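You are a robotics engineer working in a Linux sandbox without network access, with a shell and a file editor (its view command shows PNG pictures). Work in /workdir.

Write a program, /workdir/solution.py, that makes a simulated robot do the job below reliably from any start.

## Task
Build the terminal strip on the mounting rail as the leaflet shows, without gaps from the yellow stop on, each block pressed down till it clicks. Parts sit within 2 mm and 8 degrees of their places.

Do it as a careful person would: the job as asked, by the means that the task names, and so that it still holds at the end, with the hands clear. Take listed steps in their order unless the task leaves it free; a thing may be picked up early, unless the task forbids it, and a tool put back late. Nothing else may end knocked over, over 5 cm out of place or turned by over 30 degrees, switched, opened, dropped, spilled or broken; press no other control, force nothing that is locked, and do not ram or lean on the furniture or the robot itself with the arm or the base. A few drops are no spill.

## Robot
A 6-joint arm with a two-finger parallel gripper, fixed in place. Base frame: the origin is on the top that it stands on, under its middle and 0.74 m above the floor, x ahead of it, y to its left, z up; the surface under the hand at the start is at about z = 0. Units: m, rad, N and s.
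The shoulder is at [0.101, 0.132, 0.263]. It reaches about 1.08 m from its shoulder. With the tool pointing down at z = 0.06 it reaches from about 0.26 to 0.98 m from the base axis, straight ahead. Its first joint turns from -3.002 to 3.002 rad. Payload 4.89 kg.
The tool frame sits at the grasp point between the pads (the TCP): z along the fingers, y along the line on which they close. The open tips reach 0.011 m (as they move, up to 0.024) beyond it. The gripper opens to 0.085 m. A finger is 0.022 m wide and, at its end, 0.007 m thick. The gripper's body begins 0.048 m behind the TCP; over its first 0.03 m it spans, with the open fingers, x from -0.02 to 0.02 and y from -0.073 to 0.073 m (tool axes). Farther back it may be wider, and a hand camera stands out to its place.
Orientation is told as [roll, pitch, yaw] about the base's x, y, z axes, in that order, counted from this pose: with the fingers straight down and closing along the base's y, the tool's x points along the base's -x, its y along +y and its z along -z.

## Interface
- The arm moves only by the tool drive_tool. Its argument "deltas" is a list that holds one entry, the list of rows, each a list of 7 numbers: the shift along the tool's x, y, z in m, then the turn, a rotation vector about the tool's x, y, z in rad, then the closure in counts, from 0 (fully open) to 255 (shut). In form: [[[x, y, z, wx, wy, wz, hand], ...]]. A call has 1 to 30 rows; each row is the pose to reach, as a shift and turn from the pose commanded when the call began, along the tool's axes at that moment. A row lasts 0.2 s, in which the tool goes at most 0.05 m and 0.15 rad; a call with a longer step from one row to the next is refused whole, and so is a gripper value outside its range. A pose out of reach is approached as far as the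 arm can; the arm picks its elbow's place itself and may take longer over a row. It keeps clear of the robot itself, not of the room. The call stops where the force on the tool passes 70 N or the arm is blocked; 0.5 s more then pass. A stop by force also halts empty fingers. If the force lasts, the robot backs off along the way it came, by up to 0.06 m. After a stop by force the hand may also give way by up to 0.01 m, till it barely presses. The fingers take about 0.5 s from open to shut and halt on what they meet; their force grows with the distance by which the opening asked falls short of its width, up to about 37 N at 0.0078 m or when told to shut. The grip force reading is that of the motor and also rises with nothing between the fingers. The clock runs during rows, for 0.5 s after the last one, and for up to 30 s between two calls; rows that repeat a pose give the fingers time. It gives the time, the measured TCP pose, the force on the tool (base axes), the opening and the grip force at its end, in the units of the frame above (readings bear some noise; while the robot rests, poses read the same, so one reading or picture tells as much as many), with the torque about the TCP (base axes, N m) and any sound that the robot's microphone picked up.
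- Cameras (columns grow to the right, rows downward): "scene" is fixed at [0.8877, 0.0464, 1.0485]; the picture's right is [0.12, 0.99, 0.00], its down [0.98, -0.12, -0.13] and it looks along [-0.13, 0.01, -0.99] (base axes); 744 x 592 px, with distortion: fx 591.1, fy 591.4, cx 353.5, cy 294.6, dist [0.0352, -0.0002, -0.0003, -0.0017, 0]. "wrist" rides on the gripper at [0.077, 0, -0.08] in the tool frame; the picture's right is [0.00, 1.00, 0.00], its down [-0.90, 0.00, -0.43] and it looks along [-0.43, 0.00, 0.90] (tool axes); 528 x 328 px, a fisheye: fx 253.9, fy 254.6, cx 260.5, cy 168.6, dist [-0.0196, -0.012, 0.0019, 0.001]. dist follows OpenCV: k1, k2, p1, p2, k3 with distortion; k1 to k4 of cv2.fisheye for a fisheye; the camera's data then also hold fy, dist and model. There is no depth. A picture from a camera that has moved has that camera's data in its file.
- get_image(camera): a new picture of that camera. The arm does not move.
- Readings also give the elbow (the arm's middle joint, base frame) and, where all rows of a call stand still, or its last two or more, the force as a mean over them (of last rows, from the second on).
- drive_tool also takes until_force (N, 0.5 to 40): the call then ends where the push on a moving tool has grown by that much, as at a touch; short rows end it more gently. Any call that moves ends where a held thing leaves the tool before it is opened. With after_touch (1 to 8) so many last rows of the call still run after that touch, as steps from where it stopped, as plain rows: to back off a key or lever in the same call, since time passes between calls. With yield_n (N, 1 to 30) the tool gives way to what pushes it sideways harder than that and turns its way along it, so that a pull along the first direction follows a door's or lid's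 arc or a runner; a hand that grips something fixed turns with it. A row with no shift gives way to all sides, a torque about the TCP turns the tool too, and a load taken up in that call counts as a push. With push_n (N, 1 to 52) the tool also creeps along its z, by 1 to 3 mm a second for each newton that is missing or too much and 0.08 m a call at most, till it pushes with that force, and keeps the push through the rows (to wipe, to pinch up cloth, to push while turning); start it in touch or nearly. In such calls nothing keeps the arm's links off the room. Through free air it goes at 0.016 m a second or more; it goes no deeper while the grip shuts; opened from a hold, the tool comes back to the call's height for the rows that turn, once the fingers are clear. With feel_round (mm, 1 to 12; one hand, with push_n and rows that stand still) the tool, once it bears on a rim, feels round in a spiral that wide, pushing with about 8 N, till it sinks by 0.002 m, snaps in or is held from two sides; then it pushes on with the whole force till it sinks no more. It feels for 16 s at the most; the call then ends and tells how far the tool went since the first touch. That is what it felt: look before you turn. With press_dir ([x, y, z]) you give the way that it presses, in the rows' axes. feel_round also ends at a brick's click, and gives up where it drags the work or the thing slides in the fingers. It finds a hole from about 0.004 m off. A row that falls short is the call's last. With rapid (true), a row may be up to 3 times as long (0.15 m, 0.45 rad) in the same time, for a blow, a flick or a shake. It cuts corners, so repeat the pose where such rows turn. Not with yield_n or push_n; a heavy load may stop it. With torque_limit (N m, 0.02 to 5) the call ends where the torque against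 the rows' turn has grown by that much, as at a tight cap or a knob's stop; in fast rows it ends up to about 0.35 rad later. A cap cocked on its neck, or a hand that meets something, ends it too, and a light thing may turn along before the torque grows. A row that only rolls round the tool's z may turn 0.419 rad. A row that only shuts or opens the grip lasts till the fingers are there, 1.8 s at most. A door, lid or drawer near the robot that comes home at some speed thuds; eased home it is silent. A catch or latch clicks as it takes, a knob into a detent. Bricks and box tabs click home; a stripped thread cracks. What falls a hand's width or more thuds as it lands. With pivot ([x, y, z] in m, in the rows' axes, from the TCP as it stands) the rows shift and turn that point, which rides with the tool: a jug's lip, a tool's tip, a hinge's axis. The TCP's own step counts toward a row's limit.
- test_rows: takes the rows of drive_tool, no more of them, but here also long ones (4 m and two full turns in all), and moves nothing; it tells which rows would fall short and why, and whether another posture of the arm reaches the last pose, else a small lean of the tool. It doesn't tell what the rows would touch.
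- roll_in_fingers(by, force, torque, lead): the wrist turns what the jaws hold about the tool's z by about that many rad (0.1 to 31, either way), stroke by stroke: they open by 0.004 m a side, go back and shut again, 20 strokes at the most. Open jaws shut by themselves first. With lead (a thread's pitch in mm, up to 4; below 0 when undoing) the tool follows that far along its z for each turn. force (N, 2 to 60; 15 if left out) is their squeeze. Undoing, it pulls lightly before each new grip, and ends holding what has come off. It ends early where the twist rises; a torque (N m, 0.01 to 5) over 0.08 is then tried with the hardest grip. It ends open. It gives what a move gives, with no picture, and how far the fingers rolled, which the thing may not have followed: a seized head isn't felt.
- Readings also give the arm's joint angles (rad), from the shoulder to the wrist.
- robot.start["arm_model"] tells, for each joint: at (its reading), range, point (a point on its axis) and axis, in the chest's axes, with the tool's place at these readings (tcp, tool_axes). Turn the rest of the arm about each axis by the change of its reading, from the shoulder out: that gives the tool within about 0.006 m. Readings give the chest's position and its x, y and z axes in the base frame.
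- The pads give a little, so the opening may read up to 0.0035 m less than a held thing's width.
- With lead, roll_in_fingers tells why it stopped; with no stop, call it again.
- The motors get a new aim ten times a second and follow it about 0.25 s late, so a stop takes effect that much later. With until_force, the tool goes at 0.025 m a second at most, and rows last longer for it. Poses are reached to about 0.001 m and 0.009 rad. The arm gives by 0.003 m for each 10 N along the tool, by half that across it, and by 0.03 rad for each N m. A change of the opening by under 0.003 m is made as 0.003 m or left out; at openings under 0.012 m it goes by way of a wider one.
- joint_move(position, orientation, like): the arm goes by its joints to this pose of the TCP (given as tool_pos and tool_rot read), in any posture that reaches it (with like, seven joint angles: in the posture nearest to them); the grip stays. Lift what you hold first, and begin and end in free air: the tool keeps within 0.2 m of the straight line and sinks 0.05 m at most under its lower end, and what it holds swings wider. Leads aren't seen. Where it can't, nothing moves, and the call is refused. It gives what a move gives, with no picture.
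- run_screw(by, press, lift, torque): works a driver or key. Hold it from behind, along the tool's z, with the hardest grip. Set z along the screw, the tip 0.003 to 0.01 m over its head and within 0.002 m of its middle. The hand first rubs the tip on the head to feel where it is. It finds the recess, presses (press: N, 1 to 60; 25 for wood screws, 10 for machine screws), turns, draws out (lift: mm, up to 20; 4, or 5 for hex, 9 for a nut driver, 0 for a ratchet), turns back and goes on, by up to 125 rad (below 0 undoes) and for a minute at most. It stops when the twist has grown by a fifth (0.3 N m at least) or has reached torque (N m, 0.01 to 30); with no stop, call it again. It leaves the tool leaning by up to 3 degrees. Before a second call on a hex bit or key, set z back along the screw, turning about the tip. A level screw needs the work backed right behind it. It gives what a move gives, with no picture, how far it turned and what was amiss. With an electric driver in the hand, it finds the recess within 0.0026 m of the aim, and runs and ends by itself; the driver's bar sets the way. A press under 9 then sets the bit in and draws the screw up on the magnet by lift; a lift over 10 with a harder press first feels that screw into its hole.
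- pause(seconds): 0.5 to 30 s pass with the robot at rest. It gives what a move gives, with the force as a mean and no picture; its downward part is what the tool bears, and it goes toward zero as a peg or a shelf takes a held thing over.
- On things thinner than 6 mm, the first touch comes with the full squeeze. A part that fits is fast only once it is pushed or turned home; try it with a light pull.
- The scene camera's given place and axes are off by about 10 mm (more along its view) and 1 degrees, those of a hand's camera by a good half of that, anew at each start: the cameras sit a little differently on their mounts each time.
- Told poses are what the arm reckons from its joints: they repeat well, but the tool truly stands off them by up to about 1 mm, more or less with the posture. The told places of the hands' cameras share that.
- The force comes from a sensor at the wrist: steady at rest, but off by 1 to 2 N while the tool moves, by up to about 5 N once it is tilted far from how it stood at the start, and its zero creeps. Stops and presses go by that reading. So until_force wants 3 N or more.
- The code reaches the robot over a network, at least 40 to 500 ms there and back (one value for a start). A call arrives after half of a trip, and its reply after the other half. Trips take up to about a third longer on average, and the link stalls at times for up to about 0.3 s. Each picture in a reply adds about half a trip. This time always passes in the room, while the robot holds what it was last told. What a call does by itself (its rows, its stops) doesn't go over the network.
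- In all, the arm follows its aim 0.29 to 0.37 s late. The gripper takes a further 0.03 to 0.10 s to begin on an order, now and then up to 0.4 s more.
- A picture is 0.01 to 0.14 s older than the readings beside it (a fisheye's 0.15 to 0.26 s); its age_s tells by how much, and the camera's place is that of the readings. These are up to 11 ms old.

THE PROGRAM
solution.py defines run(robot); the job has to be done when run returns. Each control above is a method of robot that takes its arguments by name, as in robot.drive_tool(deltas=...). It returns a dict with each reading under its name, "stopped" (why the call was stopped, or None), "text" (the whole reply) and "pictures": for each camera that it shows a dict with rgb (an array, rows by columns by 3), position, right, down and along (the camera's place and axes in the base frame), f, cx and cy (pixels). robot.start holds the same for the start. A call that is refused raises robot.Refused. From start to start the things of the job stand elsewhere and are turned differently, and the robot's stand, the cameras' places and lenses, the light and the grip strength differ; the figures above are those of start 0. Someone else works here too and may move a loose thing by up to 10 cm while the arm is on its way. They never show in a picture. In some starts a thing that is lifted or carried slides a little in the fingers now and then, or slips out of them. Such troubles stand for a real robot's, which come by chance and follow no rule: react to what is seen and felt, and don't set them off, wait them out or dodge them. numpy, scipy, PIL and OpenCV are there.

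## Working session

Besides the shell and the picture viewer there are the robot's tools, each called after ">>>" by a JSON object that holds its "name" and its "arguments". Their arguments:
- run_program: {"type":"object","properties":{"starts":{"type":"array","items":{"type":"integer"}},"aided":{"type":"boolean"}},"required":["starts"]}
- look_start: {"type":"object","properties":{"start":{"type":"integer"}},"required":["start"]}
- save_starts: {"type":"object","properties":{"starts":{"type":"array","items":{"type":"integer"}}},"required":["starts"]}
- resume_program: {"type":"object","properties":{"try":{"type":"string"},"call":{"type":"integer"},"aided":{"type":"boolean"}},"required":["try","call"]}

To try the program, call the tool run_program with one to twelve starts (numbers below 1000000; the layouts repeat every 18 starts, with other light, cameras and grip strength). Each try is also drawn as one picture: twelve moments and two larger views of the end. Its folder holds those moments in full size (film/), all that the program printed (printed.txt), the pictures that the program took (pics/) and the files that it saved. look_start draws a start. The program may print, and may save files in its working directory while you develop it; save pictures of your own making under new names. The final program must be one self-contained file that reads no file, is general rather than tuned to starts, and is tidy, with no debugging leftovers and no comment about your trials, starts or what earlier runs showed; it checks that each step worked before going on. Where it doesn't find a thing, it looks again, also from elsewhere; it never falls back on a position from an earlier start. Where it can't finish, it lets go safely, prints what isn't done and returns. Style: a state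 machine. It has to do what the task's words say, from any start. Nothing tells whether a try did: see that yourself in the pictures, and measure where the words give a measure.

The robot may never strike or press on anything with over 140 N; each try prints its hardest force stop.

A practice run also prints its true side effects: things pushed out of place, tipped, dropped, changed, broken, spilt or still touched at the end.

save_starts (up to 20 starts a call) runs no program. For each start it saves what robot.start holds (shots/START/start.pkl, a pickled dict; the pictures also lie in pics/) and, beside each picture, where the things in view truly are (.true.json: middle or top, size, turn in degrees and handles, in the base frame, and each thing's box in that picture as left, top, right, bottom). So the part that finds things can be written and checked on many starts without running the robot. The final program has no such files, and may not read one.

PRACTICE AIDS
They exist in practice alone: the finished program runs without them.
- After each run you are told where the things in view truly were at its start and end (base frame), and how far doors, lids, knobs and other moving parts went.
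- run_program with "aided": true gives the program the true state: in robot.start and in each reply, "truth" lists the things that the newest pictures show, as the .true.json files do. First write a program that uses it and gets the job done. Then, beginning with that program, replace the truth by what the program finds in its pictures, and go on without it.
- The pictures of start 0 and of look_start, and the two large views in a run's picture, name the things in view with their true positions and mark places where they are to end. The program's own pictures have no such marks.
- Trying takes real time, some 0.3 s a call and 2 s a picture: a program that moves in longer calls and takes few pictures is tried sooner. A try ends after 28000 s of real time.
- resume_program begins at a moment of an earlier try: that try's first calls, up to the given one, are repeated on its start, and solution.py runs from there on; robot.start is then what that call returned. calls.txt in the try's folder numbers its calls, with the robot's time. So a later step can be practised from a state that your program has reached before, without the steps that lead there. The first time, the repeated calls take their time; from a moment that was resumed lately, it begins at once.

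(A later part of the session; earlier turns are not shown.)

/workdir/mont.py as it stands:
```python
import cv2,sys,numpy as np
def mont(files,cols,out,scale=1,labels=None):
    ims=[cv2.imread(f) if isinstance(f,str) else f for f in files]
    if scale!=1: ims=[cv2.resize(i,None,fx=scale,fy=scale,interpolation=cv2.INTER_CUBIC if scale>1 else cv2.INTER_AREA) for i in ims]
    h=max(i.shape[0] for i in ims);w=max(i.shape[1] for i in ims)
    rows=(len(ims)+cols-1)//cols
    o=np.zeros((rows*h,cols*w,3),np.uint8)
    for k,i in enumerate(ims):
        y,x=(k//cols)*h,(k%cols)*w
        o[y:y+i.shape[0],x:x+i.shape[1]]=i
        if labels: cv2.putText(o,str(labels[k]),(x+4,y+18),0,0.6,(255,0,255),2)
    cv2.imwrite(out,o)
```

```bash
cd /workdir; cat src/37_parts.py src/40_arm.py src/45_route.py
```

```text
# ---------------------------------------------------- finding the loose parts

SIGHT_LINES = unit(np.array([p for p in itertools.product(np.linspace(-1, 1, 7), repeat=3) if max(map(abs, p)) == 1]))
Skin = namedtuple("Skin", "points normals areas paints visible")


@functools.lru_cache(maxsize=None)
def skin_of(kind):
    """Patches that cover a part, and from which of the sight lines each can be seen."""
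    shape = KINDS[kind].shape
    patches = []
    for k, axis, sign in itertools.product(range(len(shape.pieces)), range(3), (-1, 1)):
        low, high = shape.lows[k], shape.highs[k]
        counts = np.ceil((high - low) / (shape.radius / 7)).astype(int)
        counts[axis] = 1
        cell = (high - low) / counts
        points = low + (np.indices(counts).reshape(3, -1).T + 0.5) * cell
        points[:, axis] = (high if sign > 0 else low)[axis]
        normal, area = sign * np.eye(3)[axis], np.prod(np.delete(cell, axis))
        bare = shape.inside(points)[:, k] & ~shape.inside(points + 2e-5 * normal).any(1) & (area > 2 * MM ** 2)
        patches += [(point, normal, area, shape.pieces[k].paint) for point in points[bare]]
    points, normals, areas, paints = map(np.array, zip(*patches))
    visible = [shape.cast(eye, unit(points - eye))[0] > np.linalg.norm(points - eye, axis=1) - 0.5 * MM
               for eye in shape.middle + SIGHT_LINES * 0.2]
    return Skin(points - shape.middle, normals, areas, paints, np.array(visible))


class Evidence:
    """How much a view's pixels speak for each paint, and against what the known things would show."""

    def __init__(self, view, known, centre=None, radius=None):
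        self.view, self.corner, window = view, np.zeros(2, int), np.s_[:, :]
        if centre is not None:
            middle = np.array(view.index(view.project(centre)))[::-1]
            half = int(radius / view.pixel_size(centre))
            self.corner = np.maximum(middle - half, 0)
            window = np.s_[self.corner[1]:middle[1] + half, self.corner[0]:middle[0] + half]
        self.tints = tint(cv2.GaussianBlur(view.rgb[window], (0, 0), 0.6))
        self.valid, self.maps = view.valid[window], {}
        hits = view.rendered(known, window)
        self.far, self.thing = hits.far, hits.thing
        self.expected = np.full(self.valid.shape, 12.0, np.float32)
        for colour in PAINTS.values():
            there = cv2.dilate((hits.colour == colour).all(-1).astype(np.uint8), np.ones((3, 3), np.uint8)) > 0
            self.expected[there] = np.minimum(self.expected[there], mismatch(self.tints[there], colour))

    def of(self, paint, level=True):
        """From -1 to 1 for each pixel, for a level or an upright face of this paint."""
        if (paint, level) not in self.maps:
            unlike = mismatch(self.tints, PAINTS[paint], LEVEL_LIGHTS if level else UPRIGHT_LIGHTS)
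            self.maps[paint, level] = np.tanh((self.expected - np.minimum(unlike, 12)) / 5) * self.valid
        return self.maps[paint, level]

    def index(self, points):
        pixels = np.rint(self.view.project(points)).astype(int) - self.corner
        height, width = self.valid.shape
        return np.clip(pixels[..., 1], 0, height - 1), np.clip(pixels[..., 0], 0, width - 1)

    def cover(self, kind, rots, middles, blur):
        """For each pose of the part: the evidence summed over the area that it shows, and that area."""
        skin = skin_of(kind)
        towards = np.einsum("nji,nj->ni", rots, unit(self.view.eye - middles))
        weights = np.maximum(towards @ skin.normals.T, 0) * skin.areas * skin.visible[(towards @ SIGHT_LINES.T).argmax(1)]
        n, k = np.nonzero(weights)
        points = middles[n] + np.einsum("nij,nj->ni", rots[n], skin.points[k])
        index = self.index(points)
        weights = weights[n, k] * (np.linalg.norm(points - self.view.eye, axis=1) < self.far[index] + 4 * MM)
        values, levelness = np.zeros(len(n)), np.clip(1.4 * (rots[:, 2] @ skin.normals.T)[n, k] - 0.2, 0, 1)
        for paint, level in itertools.product(set(skin.paints), (True, False)):
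            field = cv2.GaussianBlur(self.of(paint, level), (0, 0), blur / self.view.pixel_size(middles[0]))
            values += field[index] * (skin.paints == paint)[k] * (levelness if level else 1 - levelness)
        return np.bincount(n, weights * values, len(rots)), np.bincount(n, weights * self.valid[index], len(rots))


class Ground:
    """The heights of the known things round a point."""

    def __init__(self, known, centre, radius):
        self.size = 2 * int(radius / MM) + 1
        self.corner = centre[:2] - self.size // 2 * MM
        spots = self.corner + np.indices((self.size, self.size)).reshape(2, -1).T * MM
        eye = centre + 30 * UP
        rays = unit(np.c_[spots, np.zeros(len(spots))] - eye)
        hits = cast(known, eye, rays)
        heights = np.where(hits.thing < 0, 0, eye[2] + rays[:, 2] * hits.far).reshape(self.size, self.size)
        self.low, self.high = cv2.erode(heights, np.ones((5, 5))), cv2.dilate(heights, np.ones((5, 5)))

    def index(self, points):
        return tuple(np.moveaxis(np.clip(np.rint((points[..., :2] - self.corner) / MM), 0, self.size - 1).astype(int), -1, 0))

    @staticmethod
    def hull(kind):
        shape = KINDS[kind].shape
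        return np.vstack([skin_of(kind).points[::2], shape.corners - shape.middle])

    def lowered(self, kind, rots, middles):
        """The middles at which the part touches the ground in these attitudes."""
        points = middles[:, None] + self.hull(kind) @ rots.transpose(0, 2, 1)
        return middles + np.outer((self.low[self.index(points)] - points[..., 2]).max(1), UP)

    def bears(self, thing):
        """From 0 to 1, how well the part would rest like this: touching, and borne under its middle."""
        points = thing.middle + self.hull(thing.kind) @ thing.T[:3, :3].T
        sunk = max(0, (self.low[self.index(points)] - points[:, 2]).max())
        room = points[:, 2] - self.high[self.index(points)]
        afloat = max(0, room.min())
        touching = (points[room < afloat + 1.5 * MM, :2] - thing.middle[:2]) / MM
        overhang = max(0, -cv2.pointPolygonTest(cv2.convexHull(touching.astype(np.float32)), (0, 0), True)) * MM
        return 1 / (1 + (max(sunk, afloat) / 0.005) ** 2 + (overhang / 0.007) ** 2)


def attitudes(steps):
    """Rotations that point the part's axes, mixed in these steps, upward (half turns about its z aside)."""
    signed = sorted({*steps, *(-s for s in steps)})
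    ups = [p for p in itertools.product(steps, signed, signed) if max(map(abs, p)) == 1 and (p[0] > 0 or p[1] >= 0)
           and (len(steps) > 2 or sum(map(abs, p)) == 1)]
    rights = [Rotation.align_vectors([UP], [unit(np.array(up, float))])[0] for up in ups]
    return np.array([(Rotation.from_rotvec(yaw * UP) * right).as_matrix()
                     for right in rights for yaw in np.radians(np.arange(0, 360, 15))])


RESTING, LEANING = attitudes((0, 1)), attitudes((0, 0.4, 1))
Sighting = namedtuple("Sighting", "thing score fill support")


def best_poses(kind, evidences, rots, middles, freedom, count, ground=None):
    """Climbs from these poses to those that the colours favour most, by random steps within the freedom."""
    random = np.random.default_rng(0)
    for blur, keep, share in ((2.5, 10 * count, 1), (2, 6 * count, 0.7), (1.5, 4 * count, 0.5), (1, 2 * count, 0.35),
                              (1, count, 0.25), (0.7, count, 0.15), (0.7, count, 0)):
        if ground:
            middles = ground.lowered(kind, rots, middles)
        scores = sum(e.cover(kind, rots, middles, blur * MM)[0] for e in evidences)
        across = np.einsum("ni,nj->nij", rots[:, :, 0], rots[:, :, 0]).reshape(-1, 9)
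        best = leaders(scores, np.c_[middles / 0.008, rots[:, :, 2] / 0.45, across / 0.6], keep)
        steps = random.normal(size=(240 * count // keep, len(best), 6)) * freedom.spread * share
        steps[0] = 0
        turns = Rotation.from_rotvec(steps[..., 3:].reshape(-1, 3) @ freedom.axes.T).as_matrix()
        rots = turns @ np.tile(rots[best], (len(steps), 1, 1))
        middles = (middles[best] + steps[..., :3] @ freedom.axes.T).reshape(-1, 3)
    return [pose(rot, middle) @ shift(*-KINDS[kind].shape.middle) for rot, middle in zip(rots, middles[:len(best)])]


def judged(thing, evidences, known, shifts, turns, axes=None, reaches=(3, 2, 1.5)):
    """Fits the part to the edges, and tells how well colours and edges then bear it out."""
    marks = fit([e.view for e in evidences], Freedom([thing], shifts, turns, axes), known, reaches)
    total, area = np.sum([e.cover(thing.kind, thing.T[None, :3, :3], thing.middle[None], 0.5 * MM)
                          for e in evidences], axis=0)[:, 0]
    support = edge_support(marks)
    return Sighting(thing, max(total, 0) * (0.3 + support), total / (area + 1e-5), support)


def locate_part(kind, views, known, near, within):
    """The best sighting of a part that lies, stands or leans near this point."""
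    shape, paint = KINDS[kind].shape, KINDS[kind].paint
    evidences = [Evidence(view, known, near, within + shape.radius + 0.015) for view in views]
    ground = Ground(known, near, within + shape.radius + 0.01)
    steps = np.arange(-within, within + MM, 2 * MM)
    grid = np.stack(np.meshgrid(near[0] + steps, near[1] + steps, np.arange(2 * MM, 1.6 * shape.radius, 3 * MM)), -1)
    grid = grid.reshape(-1, 3)
    grid[:, 2] += ground.low[ground.index(grid)]
    blobs = [cv2.GaussianBlur(np.maximum(e.of(paint), 0), (0, 0), 0.3 * shape.radius / e.view.pixel_size(near))[e.index(grid)]
             for e in evidences]
    spots = grid[leaders(np.prod(np.array(blobs) + 0.02, axis=0), grid[:, :2] / (0.45 * shape.radius), 5)]
    sightings = []
    for rots, starts, rise, tilt, favour in ((RESTING, spots, 0.1, 0.001, 1.0), (LEANING, spots[:1], 0.3, 0.15, 0.85)):
        poses = best_poses(kind, evidences, np.tile(rots, (len(starts), 1, 1)), np.repeat(starts, len(rots), 0),
                           Freedom([], 4, (tilt, tilt, 0.2)), 4, ground)
        for T in poses:
            seen = judged(Thing(kind, shape, T), evidences, known, (3, 3, rise), (tilt, tilt, 0.15))
            sightings.append(seen._replace(score=seen.score * favour * ground.bears(seen.thing)))
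    return max(sightings, key=lambda s: s.score)


def relocate_part(thing, view, known):
    """The best sighting of a part close to where it was, and resting as it did."""
    evidences = [Evidence(view, known, thing.middle, thing.shape.radius + 0.025)]
    freedom = Freedom([], (2, 2, 0.01), (0.001, 0.001, 0.06))
    poses = best_poses(thing.kind, evidences, thing.T[None, :3, :3], thing.middle[None], freedom, 1)
    return max((judged(Thing(thing.kind, thing.shape, T), evidences, known, (3, 3, 0.05), (0.001, 0.001, 0.1))
                for T in [thing.T] + poses), key=lambda s: s.score)


def locate_held(load, view, tool, known):
    """The best sighting of the part in the hand, which may have slid or turned between the pads."""
    thing, axes = Thing(load.kind, load.shape, tool @ load.T), tool[:3, :3]
    evidences = [Evidence(view, known, thing.middle, thing.shape.radius + 0.03)]
    slides = [tool @ shift(x, 0, z + 0.015) @ turn(0, angle, 0) @ shift(z=-0.015) @ load.T for x, z, angle in
              itertools.product((0, -0.006, 0.006), (0, -0.005, 0.005, 0.01), (0, -0.25, 0.25, -0.6, 0.6))]
    poses = best_poses(thing.kind, evidences, np.array(slides)[:, :3, :3], np.array([carry(T, thing.shape.middle) for T in slides]),
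                       Freedom([], (2.5, 0.01, 2.5), (0.001, 0.12, 0.001), axes), 2)
    sightings = [judged(Thing(thing.kind, thing.shape, T), evidences, known, (2, 0.1, 2), (0.004, 0.1, 0.004), axes)
                 for T in [thing.T] + poses]
    return max(sightings, key=lambda s: s.score * (1.05 if s is sightings[0] else 1))


def hints_of(kind, evidence, known):
    """Points at which a view shows a patch of the part's colour that nothing known explains, with strengths."""
    view, shape = evidence.view, KINDS[kind].shape
    size = 0.22 * shape.radius / view.pixel_size(view.at_height(view.K[:2, 2], 0)[0])
    unread = [k for k, thing in enumerate(known + view.robot) if thing.kind in ("leaflet", "hand", "arm")]
    free = cv2.dilate(np.isin(evidence.thing, unread).astype(np.uint8), np.ones((9, 9), np.uint8)) == 0
    field = np.maximum(np.maximum(*(evidence.of(KINDS[kind].paint, level) for level in (True, False))) - 0.2, 0)
    field = (cv2.GaussianBlur(field * free, (0, 0), size) - 1.3 * cv2.GaussianBlur(field, (0, 0), 5 * size)) * free
    pixels = peaks(field, 4 * size, 6, 0.04)
    if len(pixels) == 0:
        return []
    index = view.index(pixels)
    rays = view.rays(pixels)
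    points = view.eye + rays * (np.minimum(evidence.far[index], 2.0) - 0.7 * shape.radius)[:, None]
    return list(zip(field[index], points))
# ------------------------------------------------------------------- the arm

SHOULDER = np.array([0.06, 0.0, 0.263])     # on the first joint's axis
UPPER_ARM, FOREARM, WRIST_SIDE, WRIST_DROP, WRIST_TO_TCP = 0.425, 0.392, 0.134, 0.1, 0.242
CAMERA_AT = np.array([0.077, 0.0, -0.08])
CAMERA_ALONG = unit(np.array([-0.4326, 0.0, 0.9016]))
FULLY_OPEN = 85.0

# The first joint, the tool's lean in and across the arm's plane, the last joint,
# and the points through which the links run.
Posture = namedtuple("Posture", "angles elbow wrist bend head")


def posture(T):
    """The elbow-up posture that puts the tool at T, or None if it is out of easy reach."""
    x, z = T[:3, 0], T[:3, 2]
    head = T[:3, 3] - WRIST_TO_TCP * z
    dx, dy, _ = head - SHOULDER
    if math.hypot(dx, dy) < 0.24:
        return None
    swing = math.atan2(dy, dx) - math.asin(WRIST_SIDE / math.hypot(dx, dy))
    out, side = np.array([[math.cos(swing), math.sin(swing), 0], [-math.sin(swing), math.cos(swing), 0]])
    lean, sway = math.atan2(-z @ out, -z[2]), -math.asin(z @ side)
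    back = math.sin(lean) * UP - math.cos(lean) * out
    bend = head + WRIST_DROP * back
    wrist = bend - WRIST_SIDE * side
    roll = math.atan2(x @ np.cross(z, back), x @ back)
    ahead, above = (wrist - SHOULDER) @ out, wrist[2] - SHOULDER[2]
    cosine = (ahead ** 2 + above ** 2 - UPPER_ARM ** 2 - FOREARM ** 2) / (2 * UPPER_ARM * FOREARM)
    if not -0.88 < cosine < 0.965 or abs(roll) > 2.98 or abs(sway) > 1.15 or abs(swing) > 2.8:
        return None
    fold = math.acos(cosine)
    rise = math.atan2(ahead, above) - math.atan2(FOREARM * math.sin(fold), UPPER_ARM + FOREARM * cosine)
    if not 0.1 < rise + fold - lean < 3.1:
        return None
    elbow = SHOULDER + UPPER_ARM * (math.sin(rise) * out + math.cos(rise) * UP)
    return Posture(np.array([swing, lean, sway, roll]), elbow, wrist, bend, head)


def wrist_rotation(swing, lean, sway, roll):
    return (turn(0, 0, swing) @ turn(0, lean, 0) @ turn(-sway, 0, 0) @ pose(TOOL_DOWN) @ turn(0, 0, roll))[:3, :3]


def fingertip(width):
    """How far (mm) the fingertips reach beyond the TCP at this opening (mm)."""
    return math.sqrt(57.5 ** 2 - (width / 2 - 5.7) ** 2) - 33


@functools.lru_cache(maxsize=None)
def finger_shape(narrow, wide):
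    """The room that the fingers take while they move between two openings (mm)."""
    tip, root = fingertip(narrow), fingertip(wide)
    pieces = []
    for s in (1, -1):
        pieces += [box(11, (s * narrow / 2, s * (wide / 2 + 7.5)), (tip - 20, tip), "hand"),
                   box(11, (s * narrow / 2, s * (wide / 2 + 14)), (root - 37.5, tip - 20), "hand"),
                   box(14, (s * narrow / 2, s * (wide / 2 + 33)), (-50, tip - 37.5), "hand")]
    return Shape(pieces, 20 * MM)


PALM = Shape([box(22, 73, (-78, -48), "hand"), box(44, 65, (-170, -78), "hand"), box(48, 48, (-300, -170), "hand"),
              box((44, 104), 20, (-124, -68), "hand"), box((-78, -44), 38, (-148, -82), "hand")], 50 * MM)
LINKS = [Shape([box(radius, radius, (-radius, length / MM + radius), "hand")], 0.1)
         for radius, length in ((62, UPPER_ARM), (55, FOREARM), (58, WRIST_SIDE), (55, WRIST_DROP))]


def hand_things(T, narrow, wide=None):
    return [Thing("hand", finger_shape(round(narrow, 1), round(wide or narrow, 1)), T), Thing("hand", PALM, T)]


def link_things(stance):
    side = unit(stance.bend - stance.wrist)
    ends = [(SHOULDER + 0.138 * side, stance.elbow + 0.138 * side), (stance.elbow, stance.wrist),
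            (stance.wrist, stance.bend), (stance.bend, stance.head)]
    things = []
    for shape, (a, b) in zip(LINKS, ends):
        z = unit(b - a)
        x = side if abs(side @ z) < 0.5 else np.cross(side, UP)
        things.append(Thing("arm", shape, pose(np.c_[x, np.cross(z, x), z], a)))
    return things


class Setback(Exception):
    """A step did not work out; the text says how."""


class Unreachable(Setback):
    """The arm has no way to a pose."""


class Arm:
    """Moves the tool to poses in the base frame.

    Rows count from the commanded pose, which the robot does not tell. A Kalman filter
    keeps track of it from the rows sent and the poses read.
    """

    READING_NOISE = np.diag([0.3 * MM] * 3 + [0.0026] * 3) ** 2

    def __init__(self, robot):
        self.robot = robot
        self.note(robot.start)
        self.closure = self.count_for(self.width)
        self.idle_force = self.force
        self.forget_aim()

    @staticmethod
    def count_for(width):
        return int(np.clip(round((85.3 - width) * 3), 0, 255))

    def note(self, reply):
        self.pose = pose(Rotation.from_euler("xyz", reply["tool_rot"]).as_matrix() @ TOOL_DOWN, reply["tool_pos"])
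        self.width = reply["gripper_width"] / MM
        self.force = np.array(reply.get("mean force", reply["contact_force"]), float)
        self.clicked = "snap" in reply["text"] or "click" in reply["text"]
        self.stopped = reply["stopped"]

    def forget_aim(self):
        self.aim, self.doubt = self.pose, 100 * self.READING_NOISE

    def track_aim(self, goal):
        lever = np.eye(6)
        lever[:3, 3:] = np.cross(goal[:3, 3] - self.aim[:3, 3], np.eye(3))
        self.aim, self.doubt = goal, lever @ self.doubt @ lever.T + 0.02 * self.READING_NOISE
        if np.linalg.norm(self.force - self.idle_force) > 3.5:
            return
        miss = np.r_[self.pose[:3, 3] - goal[:3, 3], rotvec(self.pose @ inv(goal))]
        if miss @ np.linalg.solve(self.doubt + self.READING_NOISE, miss) > 25:
            self.doubt = self.doubt + np.outer(miss, miss) * 10
        gain = self.doubt @ np.linalg.inv(self.doubt + self.READING_NOISE)
        self.aim, self.doubt = nudged(goal, gain @ miss), self.doubt - gain @ self.doubt

    def follow(self, poses, free=False, **guards):
        """Sends these poses as rows; tells whether all of them ran."""
        for first in range(0, len(poses), 30):
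            chunk = poses[first:first + 30]
            steps = [inv(self.aim) @ T for T in chunk]
            rows = [[*map(float, step[:3, 3]), *map(float, rotvec(step)), self.closure] for step in steps]
            self.note(self.robot.drive_tool(deltas=[rows], **guards))
            if self.stopped:
                self.forget_aim()
                return False
            if free:
                self.idle_force = self.force
            self.track_aim(chunk[-1])
        return True

    def line(self, goal, step=0.02, rest=0, **guards):
        far, angle = apart(self.aim, goal)
        n = max(1, math.ceil(max(far / step, angle / 0.1)))
        return self.follow([between(self.aim, goal, (k + 1) / n) for k in range(n)] + [goal] * rest, **guards)

    def grip(self, width):
        self.closure = self.count_for(width)
        return self.follow([self.aim])

    def picture(self, camera):
        return self.robot.get_image(camera=camera)["pictures"][camera]
# ------------------------------------------------------------ keeping clear

TABLE = Boxes(np.array([[0.6, 0.0, -0.5]]), np.eye(3)[None], np.array([[2.0, 2.0, 0.5]]))
LEAFLET_MARGIN = 0.012
TRAVEL_CLEARANCE = 0.008


def obstacles_of(things):
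    return joined([TABLE] + [boxes_of([t], LEAFLET_MARGIN * (t.kind == "leaflet")) for t in things])


def clearance(T, obstacles, narrow, wide=None, load=None, enough=0.02):
    """How far the robot stays from the obstacles with its tool at T; -1 if T is out of reach.

    The load is a held thing, with its pose in the tool's frame.
    """
    stance = posture(T)
    if stance is None:
        return -1.0
    things = hand_things(T, narrow, wide) + link_things(stance)
    if load:
        things.append(Thing(load.kind, load.shape, T @ load.T))
    return gap_between(boxes_of(things), obstacles, enough)


def rows_between(A, B):
    """Poses from A to B: straight for the TCP, and the way round that the wrist's joints allow."""
    a, b = posture(A), posture(B)
    if a is None or b is None:
        return None
    n = max(1, math.ceil(apart(A, B)[0] / 0.04))
    while True:
        shares = np.arange(n + 1) / n
        poses = [pose(wrist_rotation(*(a.angles + k * (b.angles - a.angles))), A[:3, 3] + k * (B[:3, 3] - A[:3, 3]))
                 for k in shares]
        widest = max(apart(p, q)[1] for p, q in zip(poses, poses[1:]))
        if widest < 0.13:
            return poses[1:]
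        n = math.ceil(n * widest / 0.125)


def route(A, B, obstacles, width, load=None):
    """Rows from A to B that keep clear of the obstacles, or None."""
    def clear(T):
        return clearance(T, obstacles, width, load=load, enough=TRAVEL_CLEARANCE)

    def via(T, height, reach):
        out = T[:3, 3] - SHOULDER
        out[2] = 0
        return moved(T, UP * max(0, height - T[2, 3]) - unit(out) * max(0, np.linalg.norm(out) - reach))

    needed = min(TRAVEL_CLEARANCE, clear(A), clear(B)) - 0.5 * MM
    ways = [[B]]
    for reach, height in itertools.product((1.2, 0.8, 0.6, 0.42), (0.12, 0.17, 0.24, 0.33, 0.42)):
        ways.append([via(A, height, reach), via(B, height, reach), B])
        ways.append([via(A, height, 1.2), via(A, height, reach), via(B, height, reach), via(B, height, 1.2), B])
    for way in ways:
        legs = [rows_between(P, Q) for P, Q in zip([A] + way, way) if max(apart(P, Q)) > 1e-9 or Q is B]
        if all(legs) and all(clear(T) >= needed for leg in legs for T in leg):
            return [T for leg in legs for T in leg + leg[-1:]]
    return None


def viewpoints(target, distance, start, wanted_yaw=None, wanted_pitch=0.0):
    """Tool poses that aim the wrist camera at the target, the handiest first."""
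    found = []
    now = posture(start)
    for yaw, pitch in itertools.product(np.radians(np.arange(0, 360, 15)), (0.0, 0.22, 0.44, -0.26, -0.52)):
        rot = (turn(0, 0, yaw) @ turn(0, pitch, 0))[:3, :3] @ TOOL_DOWN
        T = pose(rot, target - rot @ (CAMERA_AT + distance * CAMERA_ALONG))
        stance = posture(T)
        if stance:
            cost = 2 * abs(pitch - wanted_pitch) + (0.15 * np.abs(stance.angles - now.angles).sum() if now else 0)
            found.append((cost + (0 if wanted_yaw is None else abs(wrap(yaw - wanted_yaw))), T))
    return [T for _, T in sorted(found, key=lambda f: f[0])]
```

```bash
cd /workdir; cat src/50_grips.py src/60_cell.py
```

```text
# ------------------------------------------------------------ choosing a grip

PAD_HALF_WIDTH, PAD_LENGTH = 11, 37.5
DEPTHS = (2.5, 4, 5.5, 7, 8.5, 10, 11.5, 13, 15, 18, 22)
SIDESTEPS = (0, 2, -2, 4, -4, 5.5, -5.5, 7, -7, 9, -9, 12, -12)
STEEPEST = math.radians(62)     # the tool's lean from the upright
LEAST_GAP, GOOD_GAP = 0.8 * MM, 2.5 * MM
PLAYS = ((12, 0.0), (7, 0.3))   # mm by which the jaws open wider than the part, and the cost
RELEASE_PLAY = 7                # mm by which the jaws open to let go
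AWKWARD = 8.5                   # a plan that costs more is taken only if nothing else is left
CARRY_HEIGHT = 0.095            # of the lowest point of hand and load

# Grips that differ only in where the pads sit: the tool's axes and the TCPs, in the part's frame.
Family = namedtuple("Family", "width rot tcps costs")
Plan = namedtuple("Plan", "thing hold width opening target cost")


@functools.lru_cache(maxsize=None)
def families_of(kind):
    """Every way to grip the part. Pads that cover much of it, close to its axis, cost least."""
    own = KINDS[kind].shape.boxes
    families = []
    for site, angle in itertools.product(KINDS[kind].sites, np.radians(np.arange(0, 360, 15))):
        y = np.eye(3)[site.axis]
        plane = np.delete(np.eye(3), site.axis, 0)
        z = np.array([math.sin(angle), math.cos(angle)]) @ plane
        x = np.cross(y, z)
        cells = np.meshgrid(*(np.arange(low + 0.25, high, 0.5) for low, high in zip(site.low, site.high)))
        face = np.stack(cells, -1).reshape(-1, 2) @ plane
        centre = y * (site.width / 2 if site.axis == 2 else 0)
        tips, sides = np.array(list(itertools.product(DEPTHS, SIDESTEPS))).T
        tips, sides = tips + (face @ z).min(), sides + (face @ x).mean()
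        covered = (np.abs(face @ x - sides[:, None]) < PAD_HALF_WIDTH) & (face @ z < tips[:, None])
        areas = 0.25 * covered.sum(1)
        off_axis = np.linalg.norm(covered @ face[:, :2], axis=1) / (covered.sum(1) + 1)
        tcps = (np.outer(tips - fingertip(site.width), z) + np.outer(sides, x) + centre) * MM
        costs = 16 / np.sqrt(areas + 1) + 0.1 * off_axis + 0.01 * np.abs(sides - (face @ x).mean())
        costs += 0 if site is KINDS[kind].sites[0] else 1
        for sign in (1, -1):
            rot = np.c_[sign * x, sign * y, z]
            hand = boxes_of(hand_things(pose(rot), site.width + 2.4, site.width + 12))
            good = (areas > 12) & (gaps_between(hand, own, tcps, 2 * MM) > 1.1 * MM)
            if good.any():
                families.append(Family(site.width, rot, tcps[good], costs[good]))
    return families


def lean_of(rot):
    return math.acos(np.clip(-rot[2, 2], -1, 1))


def raised(T, narrow, load=None):
    """T lifted till the hand and its load are at the height for carrying."""
    things = hand_things(T, narrow) + ([Thing(load.kind, load.shape, T @ load.T)] if load else [])
    lowest = min(carry(t.T, t.shape.corners)[:, 2].min() for t in things)
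    return moved(T, UP * max(0.03, CARRY_HEIGHT - lowest))


def access_costs(family, T, obstacles, play):
    """What it costs each grip of the family to come straight down on the part at T; inf where it cannot."""
    rot, tcps = T[:3, :3] @ family.rot, carry(T, family.tcps)
    middle = pose(rot, tcps.mean(0))
    if lean_of(rot) > STEEPEST or not posture(middle) or not posture(moved(middle, 0.08 * UP)):
        return np.full(len(tcps), np.inf)
    hand = boxes_of(hand_things(pose(rot), family.width, family.width + play))
    gaps = gaps_between(hand, obstacles, tcps, GOOD_GAP)
    for height in (0.01, 0.025, 0.05):
        rows = gaps > LEAST_GAP
        if rows.any():
            gaps[rows] = np.minimum(gaps[rows], gaps_between(hand, obstacles, tcps[rows] + height * UP, GOOD_GAP))
    return np.where(gaps > LEAST_GAP, 1.6 * lean_of(rot) + 0.8 * (1 - gaps / GOOD_GAP), np.inf)


def reachable(T, obstacles, narrow, wide, load):
    """Whether the whole arm has room at T and above it, and a way to move straight between the two."""
    above = raised(T, narrow, load)
    return all(clearance(P, obstacles, narrow, wide, enough=2 * MM) > 0.5 * MM for P in (T, above)) \
        and abs(posture(T).angles[3] - posture(above).angles[3]) < 1


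def plan_move(thing, targets, others):
    """The cheapest grip that takes the part from where it is to one of the (pose, cost) targets, or None."""
    obstacles = obstacles_of(others)
    options = []
    for family in families_of(thing.kind):
        taking = np.array([family.costs + extra + access_costs(family, thing.T, obstacles, play) for play, extra in PLAYS])
        if np.isfinite(taking).any():
            for target, cost in targets:
                total = cost + taking + 1.5 * access_costs(family, target, obstacles, RELEASE_PLAY)
                p, k = np.unravel_index(total.argmin(), total.shape)
                options.append((total[p, k], family, k, PLAYS[p][0], target))
    for cost, family, k, play, target in sorted(options, key=lambda o: o[0]):
        if not np.isfinite(cost):
            break
        hold = inv(pose(family.rot, family.tcps[k]))
        load = Thing(thing.kind, thing.shape, hold)
        if reachable(thing.T @ inv(hold), obstacles, family.width, family.width + play, load) \
                and reachable(target @ inv(hold), obstacles, family.width, family.width + RELEASE_PLAY, load):
            return Plan(thing, hold, family.width, family.width + play, target, cost)
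    return None


def seat_targets(T):
    """A part fits its seat either way round."""
    return [(T, 0.0), (T @ turn(0, 0, math.pi), 0.0)]


def table_targets(kind, up, spots):
    """Poses that rest the part on these spots of the table, with this direction of its own pointing up."""
    shape = KINDS[kind].shape
    right = pose(Rotation.align_vectors([UP], [up])[0].as_matrix()) @ shift(*-shape.middle)
    rest = shift(z=-carry(right, shape.corners)[:, 2].min()) @ right
    return [(shift(*spot) @ turn(0, 0, yaw) @ rest, 0.3 * k)
            for k, spot in enumerate(spots) for yaw in np.radians(np.arange(0, 360, 45))]


def plan_setting_down(thing, spots, others):
    """A move that stands the part on a free spot, or failing that lays it where it can be stood up from."""
    upright = table_targets(thing.kind, UP, spots)
    plan = plan_move(thing, upright, others)
    if plan and plan.cost < AWKWARD:
        return plan
    ups = [np.array(up, float) for up in ((1, 0, 0), (-1, 0, 0), (0, 1, 0), (0, -1, 0))]
    targets = []
    for up in sorted(ups, key=lambda up: -up @ thing.T[2, :3])[:1 if abs(thing.T[2, 2]) < 0.7 else 4]:
        for T, _ in table_targets(thing.kind, up, spots[:1]):
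            onward = plan_move(Thing(thing.kind, thing.shape, T), upright[:8], others)
            if onward and (plan is None or onward.cost < plan.cost - 1):
                targets.append((T, onward.cost))
    return plan_move(thing, targets, others) or plan
# --------------------------------------------------- what is known of the table

LEAST_MATCH = 0.5       # of a fixture's colours with a picture
LEAST_SUPPORT = 0.42    # of a thing's edges by a picture
LEAST_FILL = 0.3        # of a part's outline with its colour
PARK_REACH, PARK_HEIGHT = 0.36, 0.38
# Distance, aim along the board, facing (in half turns) and pitch of the views of the board.
BOARD_VIEWS = [(0.3, 0, 0.5, 0), (0.2, -0.06, 0, 0), (0.2, 0.06, 0, 0.44), (0.19, 0.06, 0.5, -0.26),
               (0.2, 0.06, 1, 0), (0.2, -0.06, 1, 0.44), (0.19, -0.06, -0.5, -0.26)]


def convincing(sighting):
    return sighting.fill > LEAST_FILL and sighting.support > LEAST_SUPPORT


def measure_fixture(view, name, T, others):
    """Finds a fixture near T in this view alone. Returns its fitted things and their edges, or None."""
    T, score = search_fixture(view, name, near=T)
    things = stocked(name, T)
    marks = fit([view], Freedom(things, 10, (0.02, 0.02, 0.05)), others, (6, 4, 2.5, 1.5))
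    print("measure", name, round(score, 2), round(edge_support(marks), 2))
    return (things, marks) if score > 0.8 * LEAST_MATCH and edge_support(marks) > LEAST_SUPPORT else None


class Cell:
    """The arm, its cameras, and the things on the table as last seen."""

    def __init__(self, robot):
        self.arm = Arm(robot)
        self.mounts = {"scene": Mount(), "wrist": Mount()}
        self.fixtures = {}
        self.loose = []
        self.built = {}
        self.held = None
        self.views = []
        self.overview = None

    def things(self, without=None):
        return [t for t in [*self.fixtures.values(), *self.built.values(), *self.loose] if t is not without]

    def look(self, camera="wrist"):
        picture = self.arm.picture(camera)
        robot = hand_things(self.arm.pose, self.arm.width)
        stance = posture(self.arm.pose)
        if camera == "scene" and stance:
            robot += link_things(stance)
        return View(picture, self.mounts[camera], robot)

    def travel(self, goals, opening=None):
        """Goes through free air to the first of these poses that a clear way leads to."""
        obstacles, width = obstacles_of(self.things()), max(self.arm.width, opening or 0)
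        for goal in goals:
            if clearance(goal, obstacles, width, load=self.held) > 0:
                rows = route(self.arm.aim, goal, obstacles, width, self.held)
                if rows:
                    if opening:
                        self.arm.closure = self.arm.count_for(opening)
                    if not self.arm.follow(rows + rows[-1:], free=True):
                        raise Setback(f"the move was stopped: {self.arm.stopped}")
                    return
        raise Unreachable("no clear way leads there")

    def look_at(self, target, distance, yaw=None, pitch=0.0):
        obstacles = obstacles_of(self.things())
        self.travel((T for far in (distance, distance + 0.05, distance + 0.12)
                     for T in viewpoints(target, far, self.arm.aim, yaw, pitch)
                     if clearance(T, obstacles, FULLY_OPEN) >= 0.02), FULLY_OPEN)
        return self.look()

    def park(self, swing=0.0):
        """Lifts the hand and draws it back, out of the scene camera's way."""
        here = self.arm.aim
        self.travel([moved(here, UP * max(0.0, PARK_HEIGHT - here[2, 3])), here] if not self.fixtures else [here])
        bearing = math.atan2(here[1, 3], here[0, 3]) + swing
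        self.travel([turn(0, 0, bearing) @ pose(TOOL_DOWN, (PARK_REACH, 0, PARK_HEIGHT))])

    def sight_fixtures(self, view):
        """Notes roughly where the fixtures stand that this view shows and that are still missing."""
        for name in ("first tray", "second tray", "board", "leaflet"):
            if name not in self.fixtures:
                T, score = search_fixture(view, name, self.things())
                print("sight", name, round(score, 2))
                if score > LEAST_MATCH:
                    self.fixtures[name] = Thing(name, FIXTURES[name], T)

    def measure_board(self):
        """Looks at the board from all round. This fixes its pose and the wrist camera's mount."""
        board, mount = self.fixtures["board"], Freedom([self.mounts["wrist"]], 8, 0.015)
        stand = Freedom([board], (40, 40, 1), (0.002, 0.002, 0.1))
        yaw, all_marks = heading(board.T), []
        for distance, along, facing, pitch in BOARD_VIEWS:
            view = self.look_at(carry(board.T, (along, 0, 0.02)), distance, yaw + facing * math.pi, pitch)
            found = measure_fixture(view, "board", board.T, [])
            if found:
                self.views.append(view)
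                all_marks.append(vouched(found[1][0], board))
                for reach in (60, 20, 10):
                    adjust(all_marks, [stand, mount], reach, finest=3)
                print("  board", board.T[:3, 3], heading(board.T), self.mounts["wrist"].T[:3, 3], edge_support(all_marks))
        if len(all_marks) < 4 or edge_support(all_marks) < LEAST_SUPPORT:
            del self.fixtures["board"]
            raise Setback("the board is not where it seemed to be")

    def measure_tray(self, name):
        tray = self.fixtures[name]
        views = []
        for facing in (0.5, -0.5):
            view = self.look_at(tray.middle, 0.26, heading(tray.T) + facing * math.pi)
            found = measure_fixture(view, name, tray.T, [])
            if found:
                views.append(view)
                tray.T = shift(*found[0][0].T[:2, 3]) @ turn(0, 0, heading(found[0][0].T))
        if not views:
            del self.fixtures[name]
            raise Setback(f"the {name} is not where it seemed to be")
        things = stocked(name, tray.T)
        fit(views, Freedom(things, (5, 5, 1), (0.002, 0.002, 0.03)), [], (4, 2.5, 1.5))
        tray.T = things[0].T
        self.loose += things[1:]
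        self.views += views

    def align_scene_camera(self, view):
        """Corrects the scene camera's mount by the measured fixtures, then places the leaflet anew."""
        all_marks = []
        for name in ("board", *TRAY_SLOTS):
            T = self.fixtures[name].T
            found = measure_fixture(view, name, T, [])
            if found:
                all_marks += map(vouched, found[1], stocked(name, T))
        mount = Freedom([view.mount], 20, 0.03)
        for reach in (60, 20, 10):
            adjust(all_marks, [mount], reach, finest=2)
        print("scene", view.mount.T[:3, 3], edge_support(all_marks))
        leaflet = self.fixtures["leaflet"]
        leaflet.T = search_fixture(view, "leaflet", near=leaflet.T)[0]

    def missing(self):
        """The kinds of the parts whose places are not known."""
        have = [t.kind for t in [*self.built.values(), *self.loose, self.held] if t]
        return list((Counter(seat.kind for seat in SEATS) - Counter(have)).elements())

    def in_work_area(self, point):
        return -0.01 < point[2] < 0.13 and np.linalg.norm(point - SHOULDER) < 1.25 and any(
            np.linalg.norm(point - self.fixtures[name].middle) < 0.4 for name in ("board", *TRAY_SLOTS))

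    def examine(self, point, kinds):
        """Looks at a point from two sides, and notes the part of these kinds that lies there."""
        first = self.look_at(point, 0.17)
        known = self.things()
        glimpse = max((locate_part(kind, [first], known, point, 0.025) for kind in kinds), key=lambda s: s.score)
        print("glimpse", glimpse.thing.kind, glimpse.thing.middle, glimpse[1:])
        if glimpse.fill < 0.6 * LEAST_FILL or glimpse.support < 0.6 * LEAST_SUPPORT:
            return False
        point, before = glimpse.thing.middle, unit(first.eye - glimpse.thing.middle)
        obstacles = obstacles_of(known)
        self.travel(sorted((T for T in viewpoints(point, 0.17, self.arm.aim)
                            if clearance(T, obstacles, FULLY_OPEN) >= 0.02),
                           key=lambda T: max(0.82, -before @ T[:3, :3] @ CAMERA_ALONG)))
        views = [first, self.look()]
        seen = max((locate_part(kind, views, known, point, 0.02) for kind in kinds), key=lambda s: s.score)
        print("examined", seen.thing.kind, seen.thing.middle, seen.thing.T[2, :3], seen[1:])
        if convincing(seen):
            self.loose.append(seen.thing)
        return convincing(seen)

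    def search(self, views):
        """Examines the spots at which these views hint at missing parts."""
        evidences = [Evidence(view, self.things()) for view in views]
        hints = [(strength, kind, point) for kind in set(self.missing()) for evidence in evidences
                 for strength, point in hints_of(kind, evidence, self.things()) if self.in_work_area(point)]
        tried = []
        for strength, kind, point in sorted(hints, key=lambda hint: -hint[0]):
            paint = KINDS[kind].paint
            alike = {k for k in self.missing() if KINDS[k].paint == paint}
            done = [p for colour, p in tried if colour == paint]
            known = [t.middle for t in self.loose if KINDS[t.kind].paint == paint]
            if kind in alike and len(done) < 6 and all(np.linalg.norm(point - p) > 0.018 for p in done + known):
                print("hint", kind, strength, point)
                tried.append((paint, point))
                try:
                    self.examine(point, alike)
                except Unreachable:
                    continue

    def free_spots(self):
        """Bare spots of the table, with room round them and in easy reach; the best first."""
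        board = self.fixtures["board"].T
        spots = carry(board, [(x, y, 0) for x in np.arange(-0.4, 0.41, 0.02) for y in np.arange(-0.3, 0.21, 0.02)])
        spots[:, 2] = 0
        post = boxes_of([Thing("post", Shape([box(1, 1, (0, 60), "table")]), np.eye(4))])
        room = gaps_between(post, boxes_of(self.things()), spots, 0.13)
        ring = [(r * math.cos(a), r * math.sin(a), 0) for r in (0.02, 0.045) for a in np.arange(8) * math.pi / 4]
        pixels = self.overview.project(spots[:, None] + ring)
        bare = mismatch(tint(cv2.blur(self.overview.rgb, (3, 3))[self.overview.index(pixels)]), PAINTS["table"]) < 9
        reach = np.linalg.norm(spots[:, :2] - SHOULDER[:2], axis=1)
        scores = (room + 0.5 * (bare & self.overview.shows(pixels)).mean(1) - 0.7 * np.maximum(0, np.abs(reach - 0.6) - 0.08)
                  - 0.1 * np.linalg.norm(spots - board[:3, 3], axis=1) - (room < 0.04))
        return spots[leaders(scores, spots / 0.1, 2)]
```

```bash
cd /workdir; cat src/70_job.py dev/r_dev.py dev/L.py
```

```text
# ---------------------------------------------------------- the state machine

GUARD = 7.0             # N; a push that ends an approach
HARDEST_PUSH = 36.0     # N, for clicking a part in
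SIDE_GAP = 4 * MM       # a block comes down this far from its neighbour
MOST_SETBACKS = 12      # in a row, with no part added to the strip


class Job:
    """Each state is a method that does one step, checks it, and returns the next state."""

    def __init__(self, robot):
        self.cell = Cell(robot)
        self.arm = self.cell.arm
        self.seat = None        # the seat that the part in work is for; None if it is only set down
        self.part = None
        self.plan = None
        self.setbacks = 0
        self.searches = 0

    def run(self):
        state = self.sight
        while state:
            print("STATE", state.__name__)
            try:
                state = state()
            except Setback as setback:
                print(f"Setback in {state.__name__}: {setback}")
                self.setbacks += 1
                state = self.recover if self.setbacks <= MOST_SETBACKS else self.give_up

    def seat_pose(self, index):
        return self.cell.fixtures["board"].T @ SEATS[index].T

    def next_seat(self):
        return min(set(range(len(SEATS))) - set(self.cell.built), default=None)

    # Finding things

    def sight(self):
        cell = self.cell
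        for swing in (0.0, 0.9, -1.8):
            cell.park(swing)
            cell.overview = cell.look("scene")
            cell.sight_fixtures(cell.overview)
            if len(cell.fixtures) == len(FIXTURES):
                return self.measure
        raise Setback("the board, a tray or the leaflet is not to be seen")

    def measure(self):
        cell = self.cell
        cell.measure_board()
        for name in TRAY_SLOTS:
            cell.measure_tray(name)
        cell.align_scene_camera(cell.overview)
        cell.search([cell.overview])
        return self.search if cell.missing() else self.choose

    def search(self):
        cell = self.cell
        cell.park((0.0, 0.7, -0.7)[self.searches % 3])
        self.searches += 1
        cell.overview = cell.look("scene")
        cell.search([cell.overview])
        if cell.missing():
            raise Setback("cannot find " + ", ".join(cell.missing()))
        return self.choose

    # Deciding what to move

    def plan_for(self, part):
        """The plan that brings this part to the seat in work, or nearer to it."""
        others = self.cell.things(without=part)
        direct = None if self.seat is None else plan_move(part, seat_targets(self.seat_pose(self.seat)), others)
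        if direct and direct.cost < AWKWARD:
            return direct
        aside = plan_setting_down(part, self.cell.free_spots(), others)
        return aside._replace(cost=aside.cost + AWKWARD) if aside else direct

    def in_the_way(self):
        """Loose parts that lie where the strip is still to grow."""
        to_come = [Thing(seat.kind, KINDS[seat.kind].shape, self.seat_pose(k))
                   for k, seat in enumerate(SEATS) if k not in self.cell.built]
        return [t for t in self.cell.loose if gap_between(boxes_of([t]), boxes_of(to_come)) < 0.015]

    def choose(self):
        if self.next_seat() is None:
            return self.finish
        if self.cell.missing():
            return self.search
        blocking = self.in_the_way()
        self.seat = None if blocking else self.next_seat()
        parts = blocking or [t for t in self.cell.loose if t.kind == SEATS[self.seat].kind]
        plans = [plan for plan in map(self.plan_for, parts) if plan]
        if not plans:
            raise Setback(f"there is no way to take the {parts[0].kind}")
        self.plan = min(plans, key=lambda plan: plan.cost)
        return self.inspect

    def inspect(self):
        """A last look at the part from close by, since it may have been moved."""
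        cell, part = self.cell, self.plan.thing
        tool = part.T @ inv(self.plan.hold)
        view = cell.look_at(part.middle, 0.17, heading(tool @ pose(TOOL_DOWN)))
        seen = relocate_part(part, view, cell.things(without=part))
        print("inspect", part.kind, (seen.thing.middle - part.middle) / MM, apart(seen.thing.T, part.T)[1], seen[1:])
        if not convincing(seen) or np.linalg.norm(seen.thing.middle - part.middle) > 4 * MM:
            cell.loose.remove(part)
            cell.search([view])
            return self.choose
        part.T = seen.thing.T
        self.plan = self.plan_for(part)
        if not self.plan:
            raise Setback(f"there is no way to take the {part.kind}")
        return self.pick

    # Moving it

    def holds(self):
        return -4 < self.arm.width - self.plan.width < 2.5 and self.arm.width > 1

    def pick(self):
        cell, arm, plan = self.cell, self.arm, self.plan
        part, load = plan.thing, Thing(plan.thing.kind, plan.thing.shape, plan.hold)
        tool = part.T @ inv(plan.hold)
        above = raised(tool, plan.width, load)
        print("plan", part.kind, plan.width, inv(plan.hold)[:3, 3] / MM, lean_of(tool[:3, :3]), lean_of((plan.target @ inv(plan.hold))[:3, :3]), plan.cost)
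        cell.travel([raised(tool, plan.opening)], plan.opening)
        if not arm.line(tool, step=0.005, rest=1, until_force=GUARD):
            raise Setback(f"the hand met something on its way down to the {part.kind}")
        grasped = arm.pose
        arm.grip(0)
        print("gripped", arm.width, arm.force)
        cell.loose.remove(part)
        if not self.holds():
            raise Setback(f"the jaws did not close on the {part.kind}")
        hold = inv(grasped) @ part.T
        hold[1, 3] = plan.hold[1, 3]
        cell.held = Thing(part.kind, part.shape, pose(plan.hold[:3, :3], hold[:3, 3]))
        if not (arm.line(moved(tool, 0.02 * UP), step=0.007) and arm.line(above) and self.holds()):
            raise Setback(f"the {part.kind} slipped out")
        return self.carry

    def bound_for_seat(self):
        return self.seat is not None and np.linalg.norm(self.plan.target[:3, 3] - self.seat_pose(self.seat)[:3, 3]) < MM

    def carry(self):
        """Brings the part over its place, and looks how it sits in the hand."""
        cell, arm, held = self.cell, self.arm, self.cell.held
        cell.travel([raised(self.plan.target @ inv(held.T), self.plan.width, held)])
        if not self.holds():
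            raise Setback(f"the {held.kind} slipped out")
        seen = locate_held(held, cell.look(), arm.pose, cell.things())
        now = inv(arm.pose) @ seen.thing.T
        print("held", held.kind, (carry(now, held.shape.middle) - held.middle) / MM, rotvec(now @ inv(held.T)), seen[1:])
        slid = np.linalg.norm(carry(now, held.shape.middle) - held.middle) > 1.5 * MM or apart(now, held.T)[1] > 0.05
        if convincing(seen) and slid:
            held.T = now
        return self.insert if self.bound_for_seat() else self.set_down

    def push(self):
        """The force with which the held part bears down."""
        return (self.arm.force - self.arm.idle_force)[2]

    def insert(self):
        cell, arm, held = self.cell, self.arm, self.cell.held
        tool = self.plan.target @ inv(held.T)
        along = cell.fixtures["board"].T[:3, 0]
        if SEATS[self.seat].hosts:
            way = [moved(tool, 0.018 * UP)]
        else:
            way = [moved(tool, 0.05 * UP + SIDE_GAP * along), moved(tool, 0.01 * UP + SIDE_GAP * along),
                   moved(tool, 0.01 * UP + 0.4 * MM * along)]
            tool = moved(tool, 0.3 * MM * along)
        for T in way + [moved(tool, 2.5 * MM * UP)]:
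            if not arm.line(T, step=0.005, until_force=GUARD):
                raise Setback(f"the {held.kind} met something on its way down")
        for depth in (3, 6, 8, 10, 12):
            pressed = arm.line(moved(tool, -depth * MM * UP), step=0.003)
            print("push", depth, arm.force - arm.idle_force, (arm.pose[:3, 3] - tool[:3, 3]) / MM, arm.clicked)
            if arm.clicked or not pressed or self.push() > HARDEST_PUSH:
                break
        clicked = arm.clicked
        arm.line(tool, step=0.004)
        print("eased", (arm.force - arm.idle_force) @ cell.fixtures["board"].T[:3, :3], (arm.pose[:3, 3] - tool[:3, 3]) / MM @ cell.fixtures["board"].T[:3, :3])
        if not clicked:
            raise Setback(f"the {held.kind} did not click")
        cell.built[self.seat] = Thing(held.kind, held.shape, self.plan.target)
        self.setbacks = 0
        return self.release

    def set_down(self):
        cell, arm, held = self.cell, self.arm, self.cell.held
        tool = self.plan.target @ inv(held.T)
        if not arm.line(moved(tool, 3 * MM * UP), step=0.005, until_force=GUARD):
            raise Setback(f"the {held.kind} met something on its way down")
        for height in (1, 0, -1, -2, -3):
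            arm.line(moved(tool, height * MM * UP), rest=1)
            print("down", height, arm.force - arm.idle_force, (arm.pose[:3, 3] - tool[:3, 3]) / MM)
            if self.push() > 1.2:
                break
        cell.loose.append(Thing(held.kind, held.shape, self.plan.target))
        return self.release

    def release(self):
        arm = self.arm
        arm.grip(self.plan.width + RELEASE_PLAY)
        self.cell.held = None
        if not arm.line(moved(arm.aim, 0.02 * UP), step=0.007) or not arm.line(raised(arm.aim, arm.width)):
            raise Setback("the hand was stopped while it drew back")
        return self.choose

    # Setbacks and ends

    def recover(self):
        cell, arm = self.cell, self.arm
        if cell.held and not self.holds():
            cell.held = None
        if not cell.held and arm.closure == 255:
            arm.grip(max(arm.width, self.plan.width) + RELEASE_PLAY)
        arm.line(raised(arm.aim, arm.width, cell.held), step=0.01, free=True)
        return self.carry if cell.held else self.choose

    def give_up(self):
        print("Not done")

    def finish(self):
        self.cell.park()
        print("The terminal strip is built.")


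def run(robot):
    Job(robot).run()

import pickle, time, builtins
np.set_printoptions(suppress=True,precision=2,linewidth=200,legacy='1.25')
LOG=open('log.txt','w'); N=[0,0]
def _f(x):
    if isinstance(x,(float,np.floating)): return '%.3g'%x
    if isinstance(x,tuple): return ' '.join(map(_f,x))
    if isinstance(x,np.ndarray) and np.abs(x).max()<1.3: return np.array2string(x,precision=3)
    return str(x)
def print(*a):
    builtins.print('#%d'%N[0],*map(_f,a),file=LOG,flush=True)
    if str(a[0]).startswith(('Setback','Not done','The terminal')): builtins.print('#%d'%N[0],*a)
_run=run
def run(robot):
    log=[]; box={}; last={}
    STD=('clock','tool_pos','tool_rot','contact_force','wrist_torque','gripper_width','grasp_force','joint angles','elbow','mean force','chest position','chest axes',"joints allow a turn about the tool's z of")
    def watch(r):
        for t in r.get('truth',[]):
            key=[k for k in last if k[0]==t['name'] and np.linalg.norm(np.array(k[1])-t['centre'])<0.0025]
            if not key and N[1]>1: print('   TRUTH',t['name'],t['centre'],t['yaw'],t['tilt'])
            last[t['name'],tuple(t['centre'])]=1
    def gi(camera):
        r=robot.get_image(camera=camera); N[0]+=1; N[1]+=1; c=box['job'].cell; watch(r)
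        pic=dict(r['pictures'][camera]); pic['rgb']=cv2.imencode('.png',np.ascontiguousarray(pic['rgb']))[1]
        log.append(dict(call=N[0],camera=camera,picture=pic,truth=r.get('truth'),pose=c.arm.pose,width=c.arm.width,mount=c.mounts[camera].T,
            things=[(t.kind,t.T) for t in c.things()],held=c.held and (c.held.kind,c.held.T)))
        return r
    def dt(**k):
        r=robot.drive_tool(**k); N[0]+=1
        extra=[x for x in r['text'].split('\n') if x.split(':')[0] not in STD]
        if extra or r['stopped']: print('   reply',r['clock'],r['stopped'],extra,'F',r['contact_force'],'w',r['gripper_width'])
        return r
    class R:
        start=robot.start; get_image=staticmethod(gi); drive_tool=staticmethod(dt)
    box['job']=job=Job(R)
    try: job.run()
    finally:
        pickle.dump(log,open('views.pkl','wb')); print('cpu',time.process_time())
        pickle.dump(job.cell.fixtures['board'].T if 'board' in job.cell.fixtures else None,open('board.pkl','wb'))
import glob,pickle,json,sys,os,time
sys.path.insert(0,'/workdir')
from mont import mont
for _f in sorted(glob.glob('/workdir/src/*.py')): exec(compile(open(_f).read(),_f,'exec'))
np.set_printoptions(suppress=True,precision=2,linewidth=160)
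def start(s): return pickle.load(open(f'/workdir/shots/{s}/start.pkl','rb'))
def truth(s): return json.load(open(f'/workdir/shots/{s}/pics/000_scene.true.json'))['things']
def true_trays(s):
    t=truth(s); out={}
    part=[x for x in t if x['name']=='partition plate'][0]
    for name in TRAY_SLOTS:
        best=None
        for b in [x for x in t if x['name']=='blue terminal']:
            sl=[q for q in TRAY_SLOTS[name] if q[2]=='blue terminal'][0]
            T=shift(*b['centre'][:2])@turn(0,0,np.radians(b['yaw']))@shift(-sl[0]*MM,-sl[1]*MM)
            e=0;A=[];Bq=[]
            for x,y,k in TRAY_SLOTS[name]:
                p=carry(T,[x*MM,y*MM,0])[:2]; c=min((q for q in t if q['name']==k),key=lambda q:np.linalg.norm(q['centre'][:2]-p))
                e+=np.linalg.norm(c['centre'][:2]-p); A.append(complex(x,y)*MM);Bq.append(complex(*c['centre'][:2]))
            if best is None or e<best[0]:
                A=np.array(A);Bq=np.array(Bq); a=np.angle(((Bq-Bq.mean())*np.conj(A-A.mean())).sum()); o=Bq.mean()-A.mean()*np.exp(1j*a)
                best=(e,shift(o.real,o.imag)@turn(0,0,a))
        out[name]=best[1]
    return out
def bgr(v): return np.clip(v.rgb,0,255).astype(np.uint8)[...,::-1].copy()
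def wire(im,v,things,sc=1,off=(0,0),col=(255,0,255)):
    for th in things:
        P=carry(th.T,th.shape.points); d=P-v.eye; far=np.linalg.norm(d,axis=1)
        h=cast(things,v.eye,d/far[:,None]); uv=(v.project(P[h.far>far-0.001])-off+0.5)*sc-0.5
        uv=np.rint(uv).astype(int); ok=(uv>=0).all(1)&(uv[:,0]<im.shape[1])&(uv[:,1]<im.shape[0])
        im[uv[ok,1],uv[ok,0]]=col
    return im
class Data:
        d=pickle.load(open(path,'rb')); s.mounts={}
        for k,T in d['mounts'].items(): s.mounts[k]=Mount(); s.mounts[k].T=T
        s.fix={k:Thing(k,FIXTURES[k],T) for k,T in d['fix'].items()}; s.log=d['log']; s.views=[]; s.truth={}
        for cam,r in s.log:
            robot=hand_things(r['pose'],r['width'])+(link_things(posture(r['pose'])) if cam=='scene' else [])
            s.views.append(View(r['pictures'][cam],s.mounts[cam],robot))
            for t in r.get('truth',[]): s.truth[(t['name'],round(t['centre'][0],2),round(t['centre'][1],2))]=t
        s.blocks=[b for n in TRAY_SLOTS for b in stocked(n,s.fix[n].T)[1:]]
        s.small=[t for t in s.truth.values() if 'jumper' in t['name'] or 'marker' in t['name']]
    def things(s): return list(s.fix.values())+s.blocks
KN={'jumper bridge':'jumper','white group marker':'white marker','yellow group marker':'yellow marker'}
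def crop(v,p,r=40,sc=2,things=None):
    c=np.rint(v.project(np.array(p))).astype(int); im=cv2.copyMakeBorder(bgr(v),r,r,r,r,0); c=np.clip(c,0,[v.width,v.height])
    im=cv2.resize(im[c[1]:c[1]+2*r,c[0]:c[0]+2*r],None,fx=sc,fy=sc,interpolation=cv2.INTER_CUBIC)
    if things: wire(im,v,things,sc,c-r)
    return im
```

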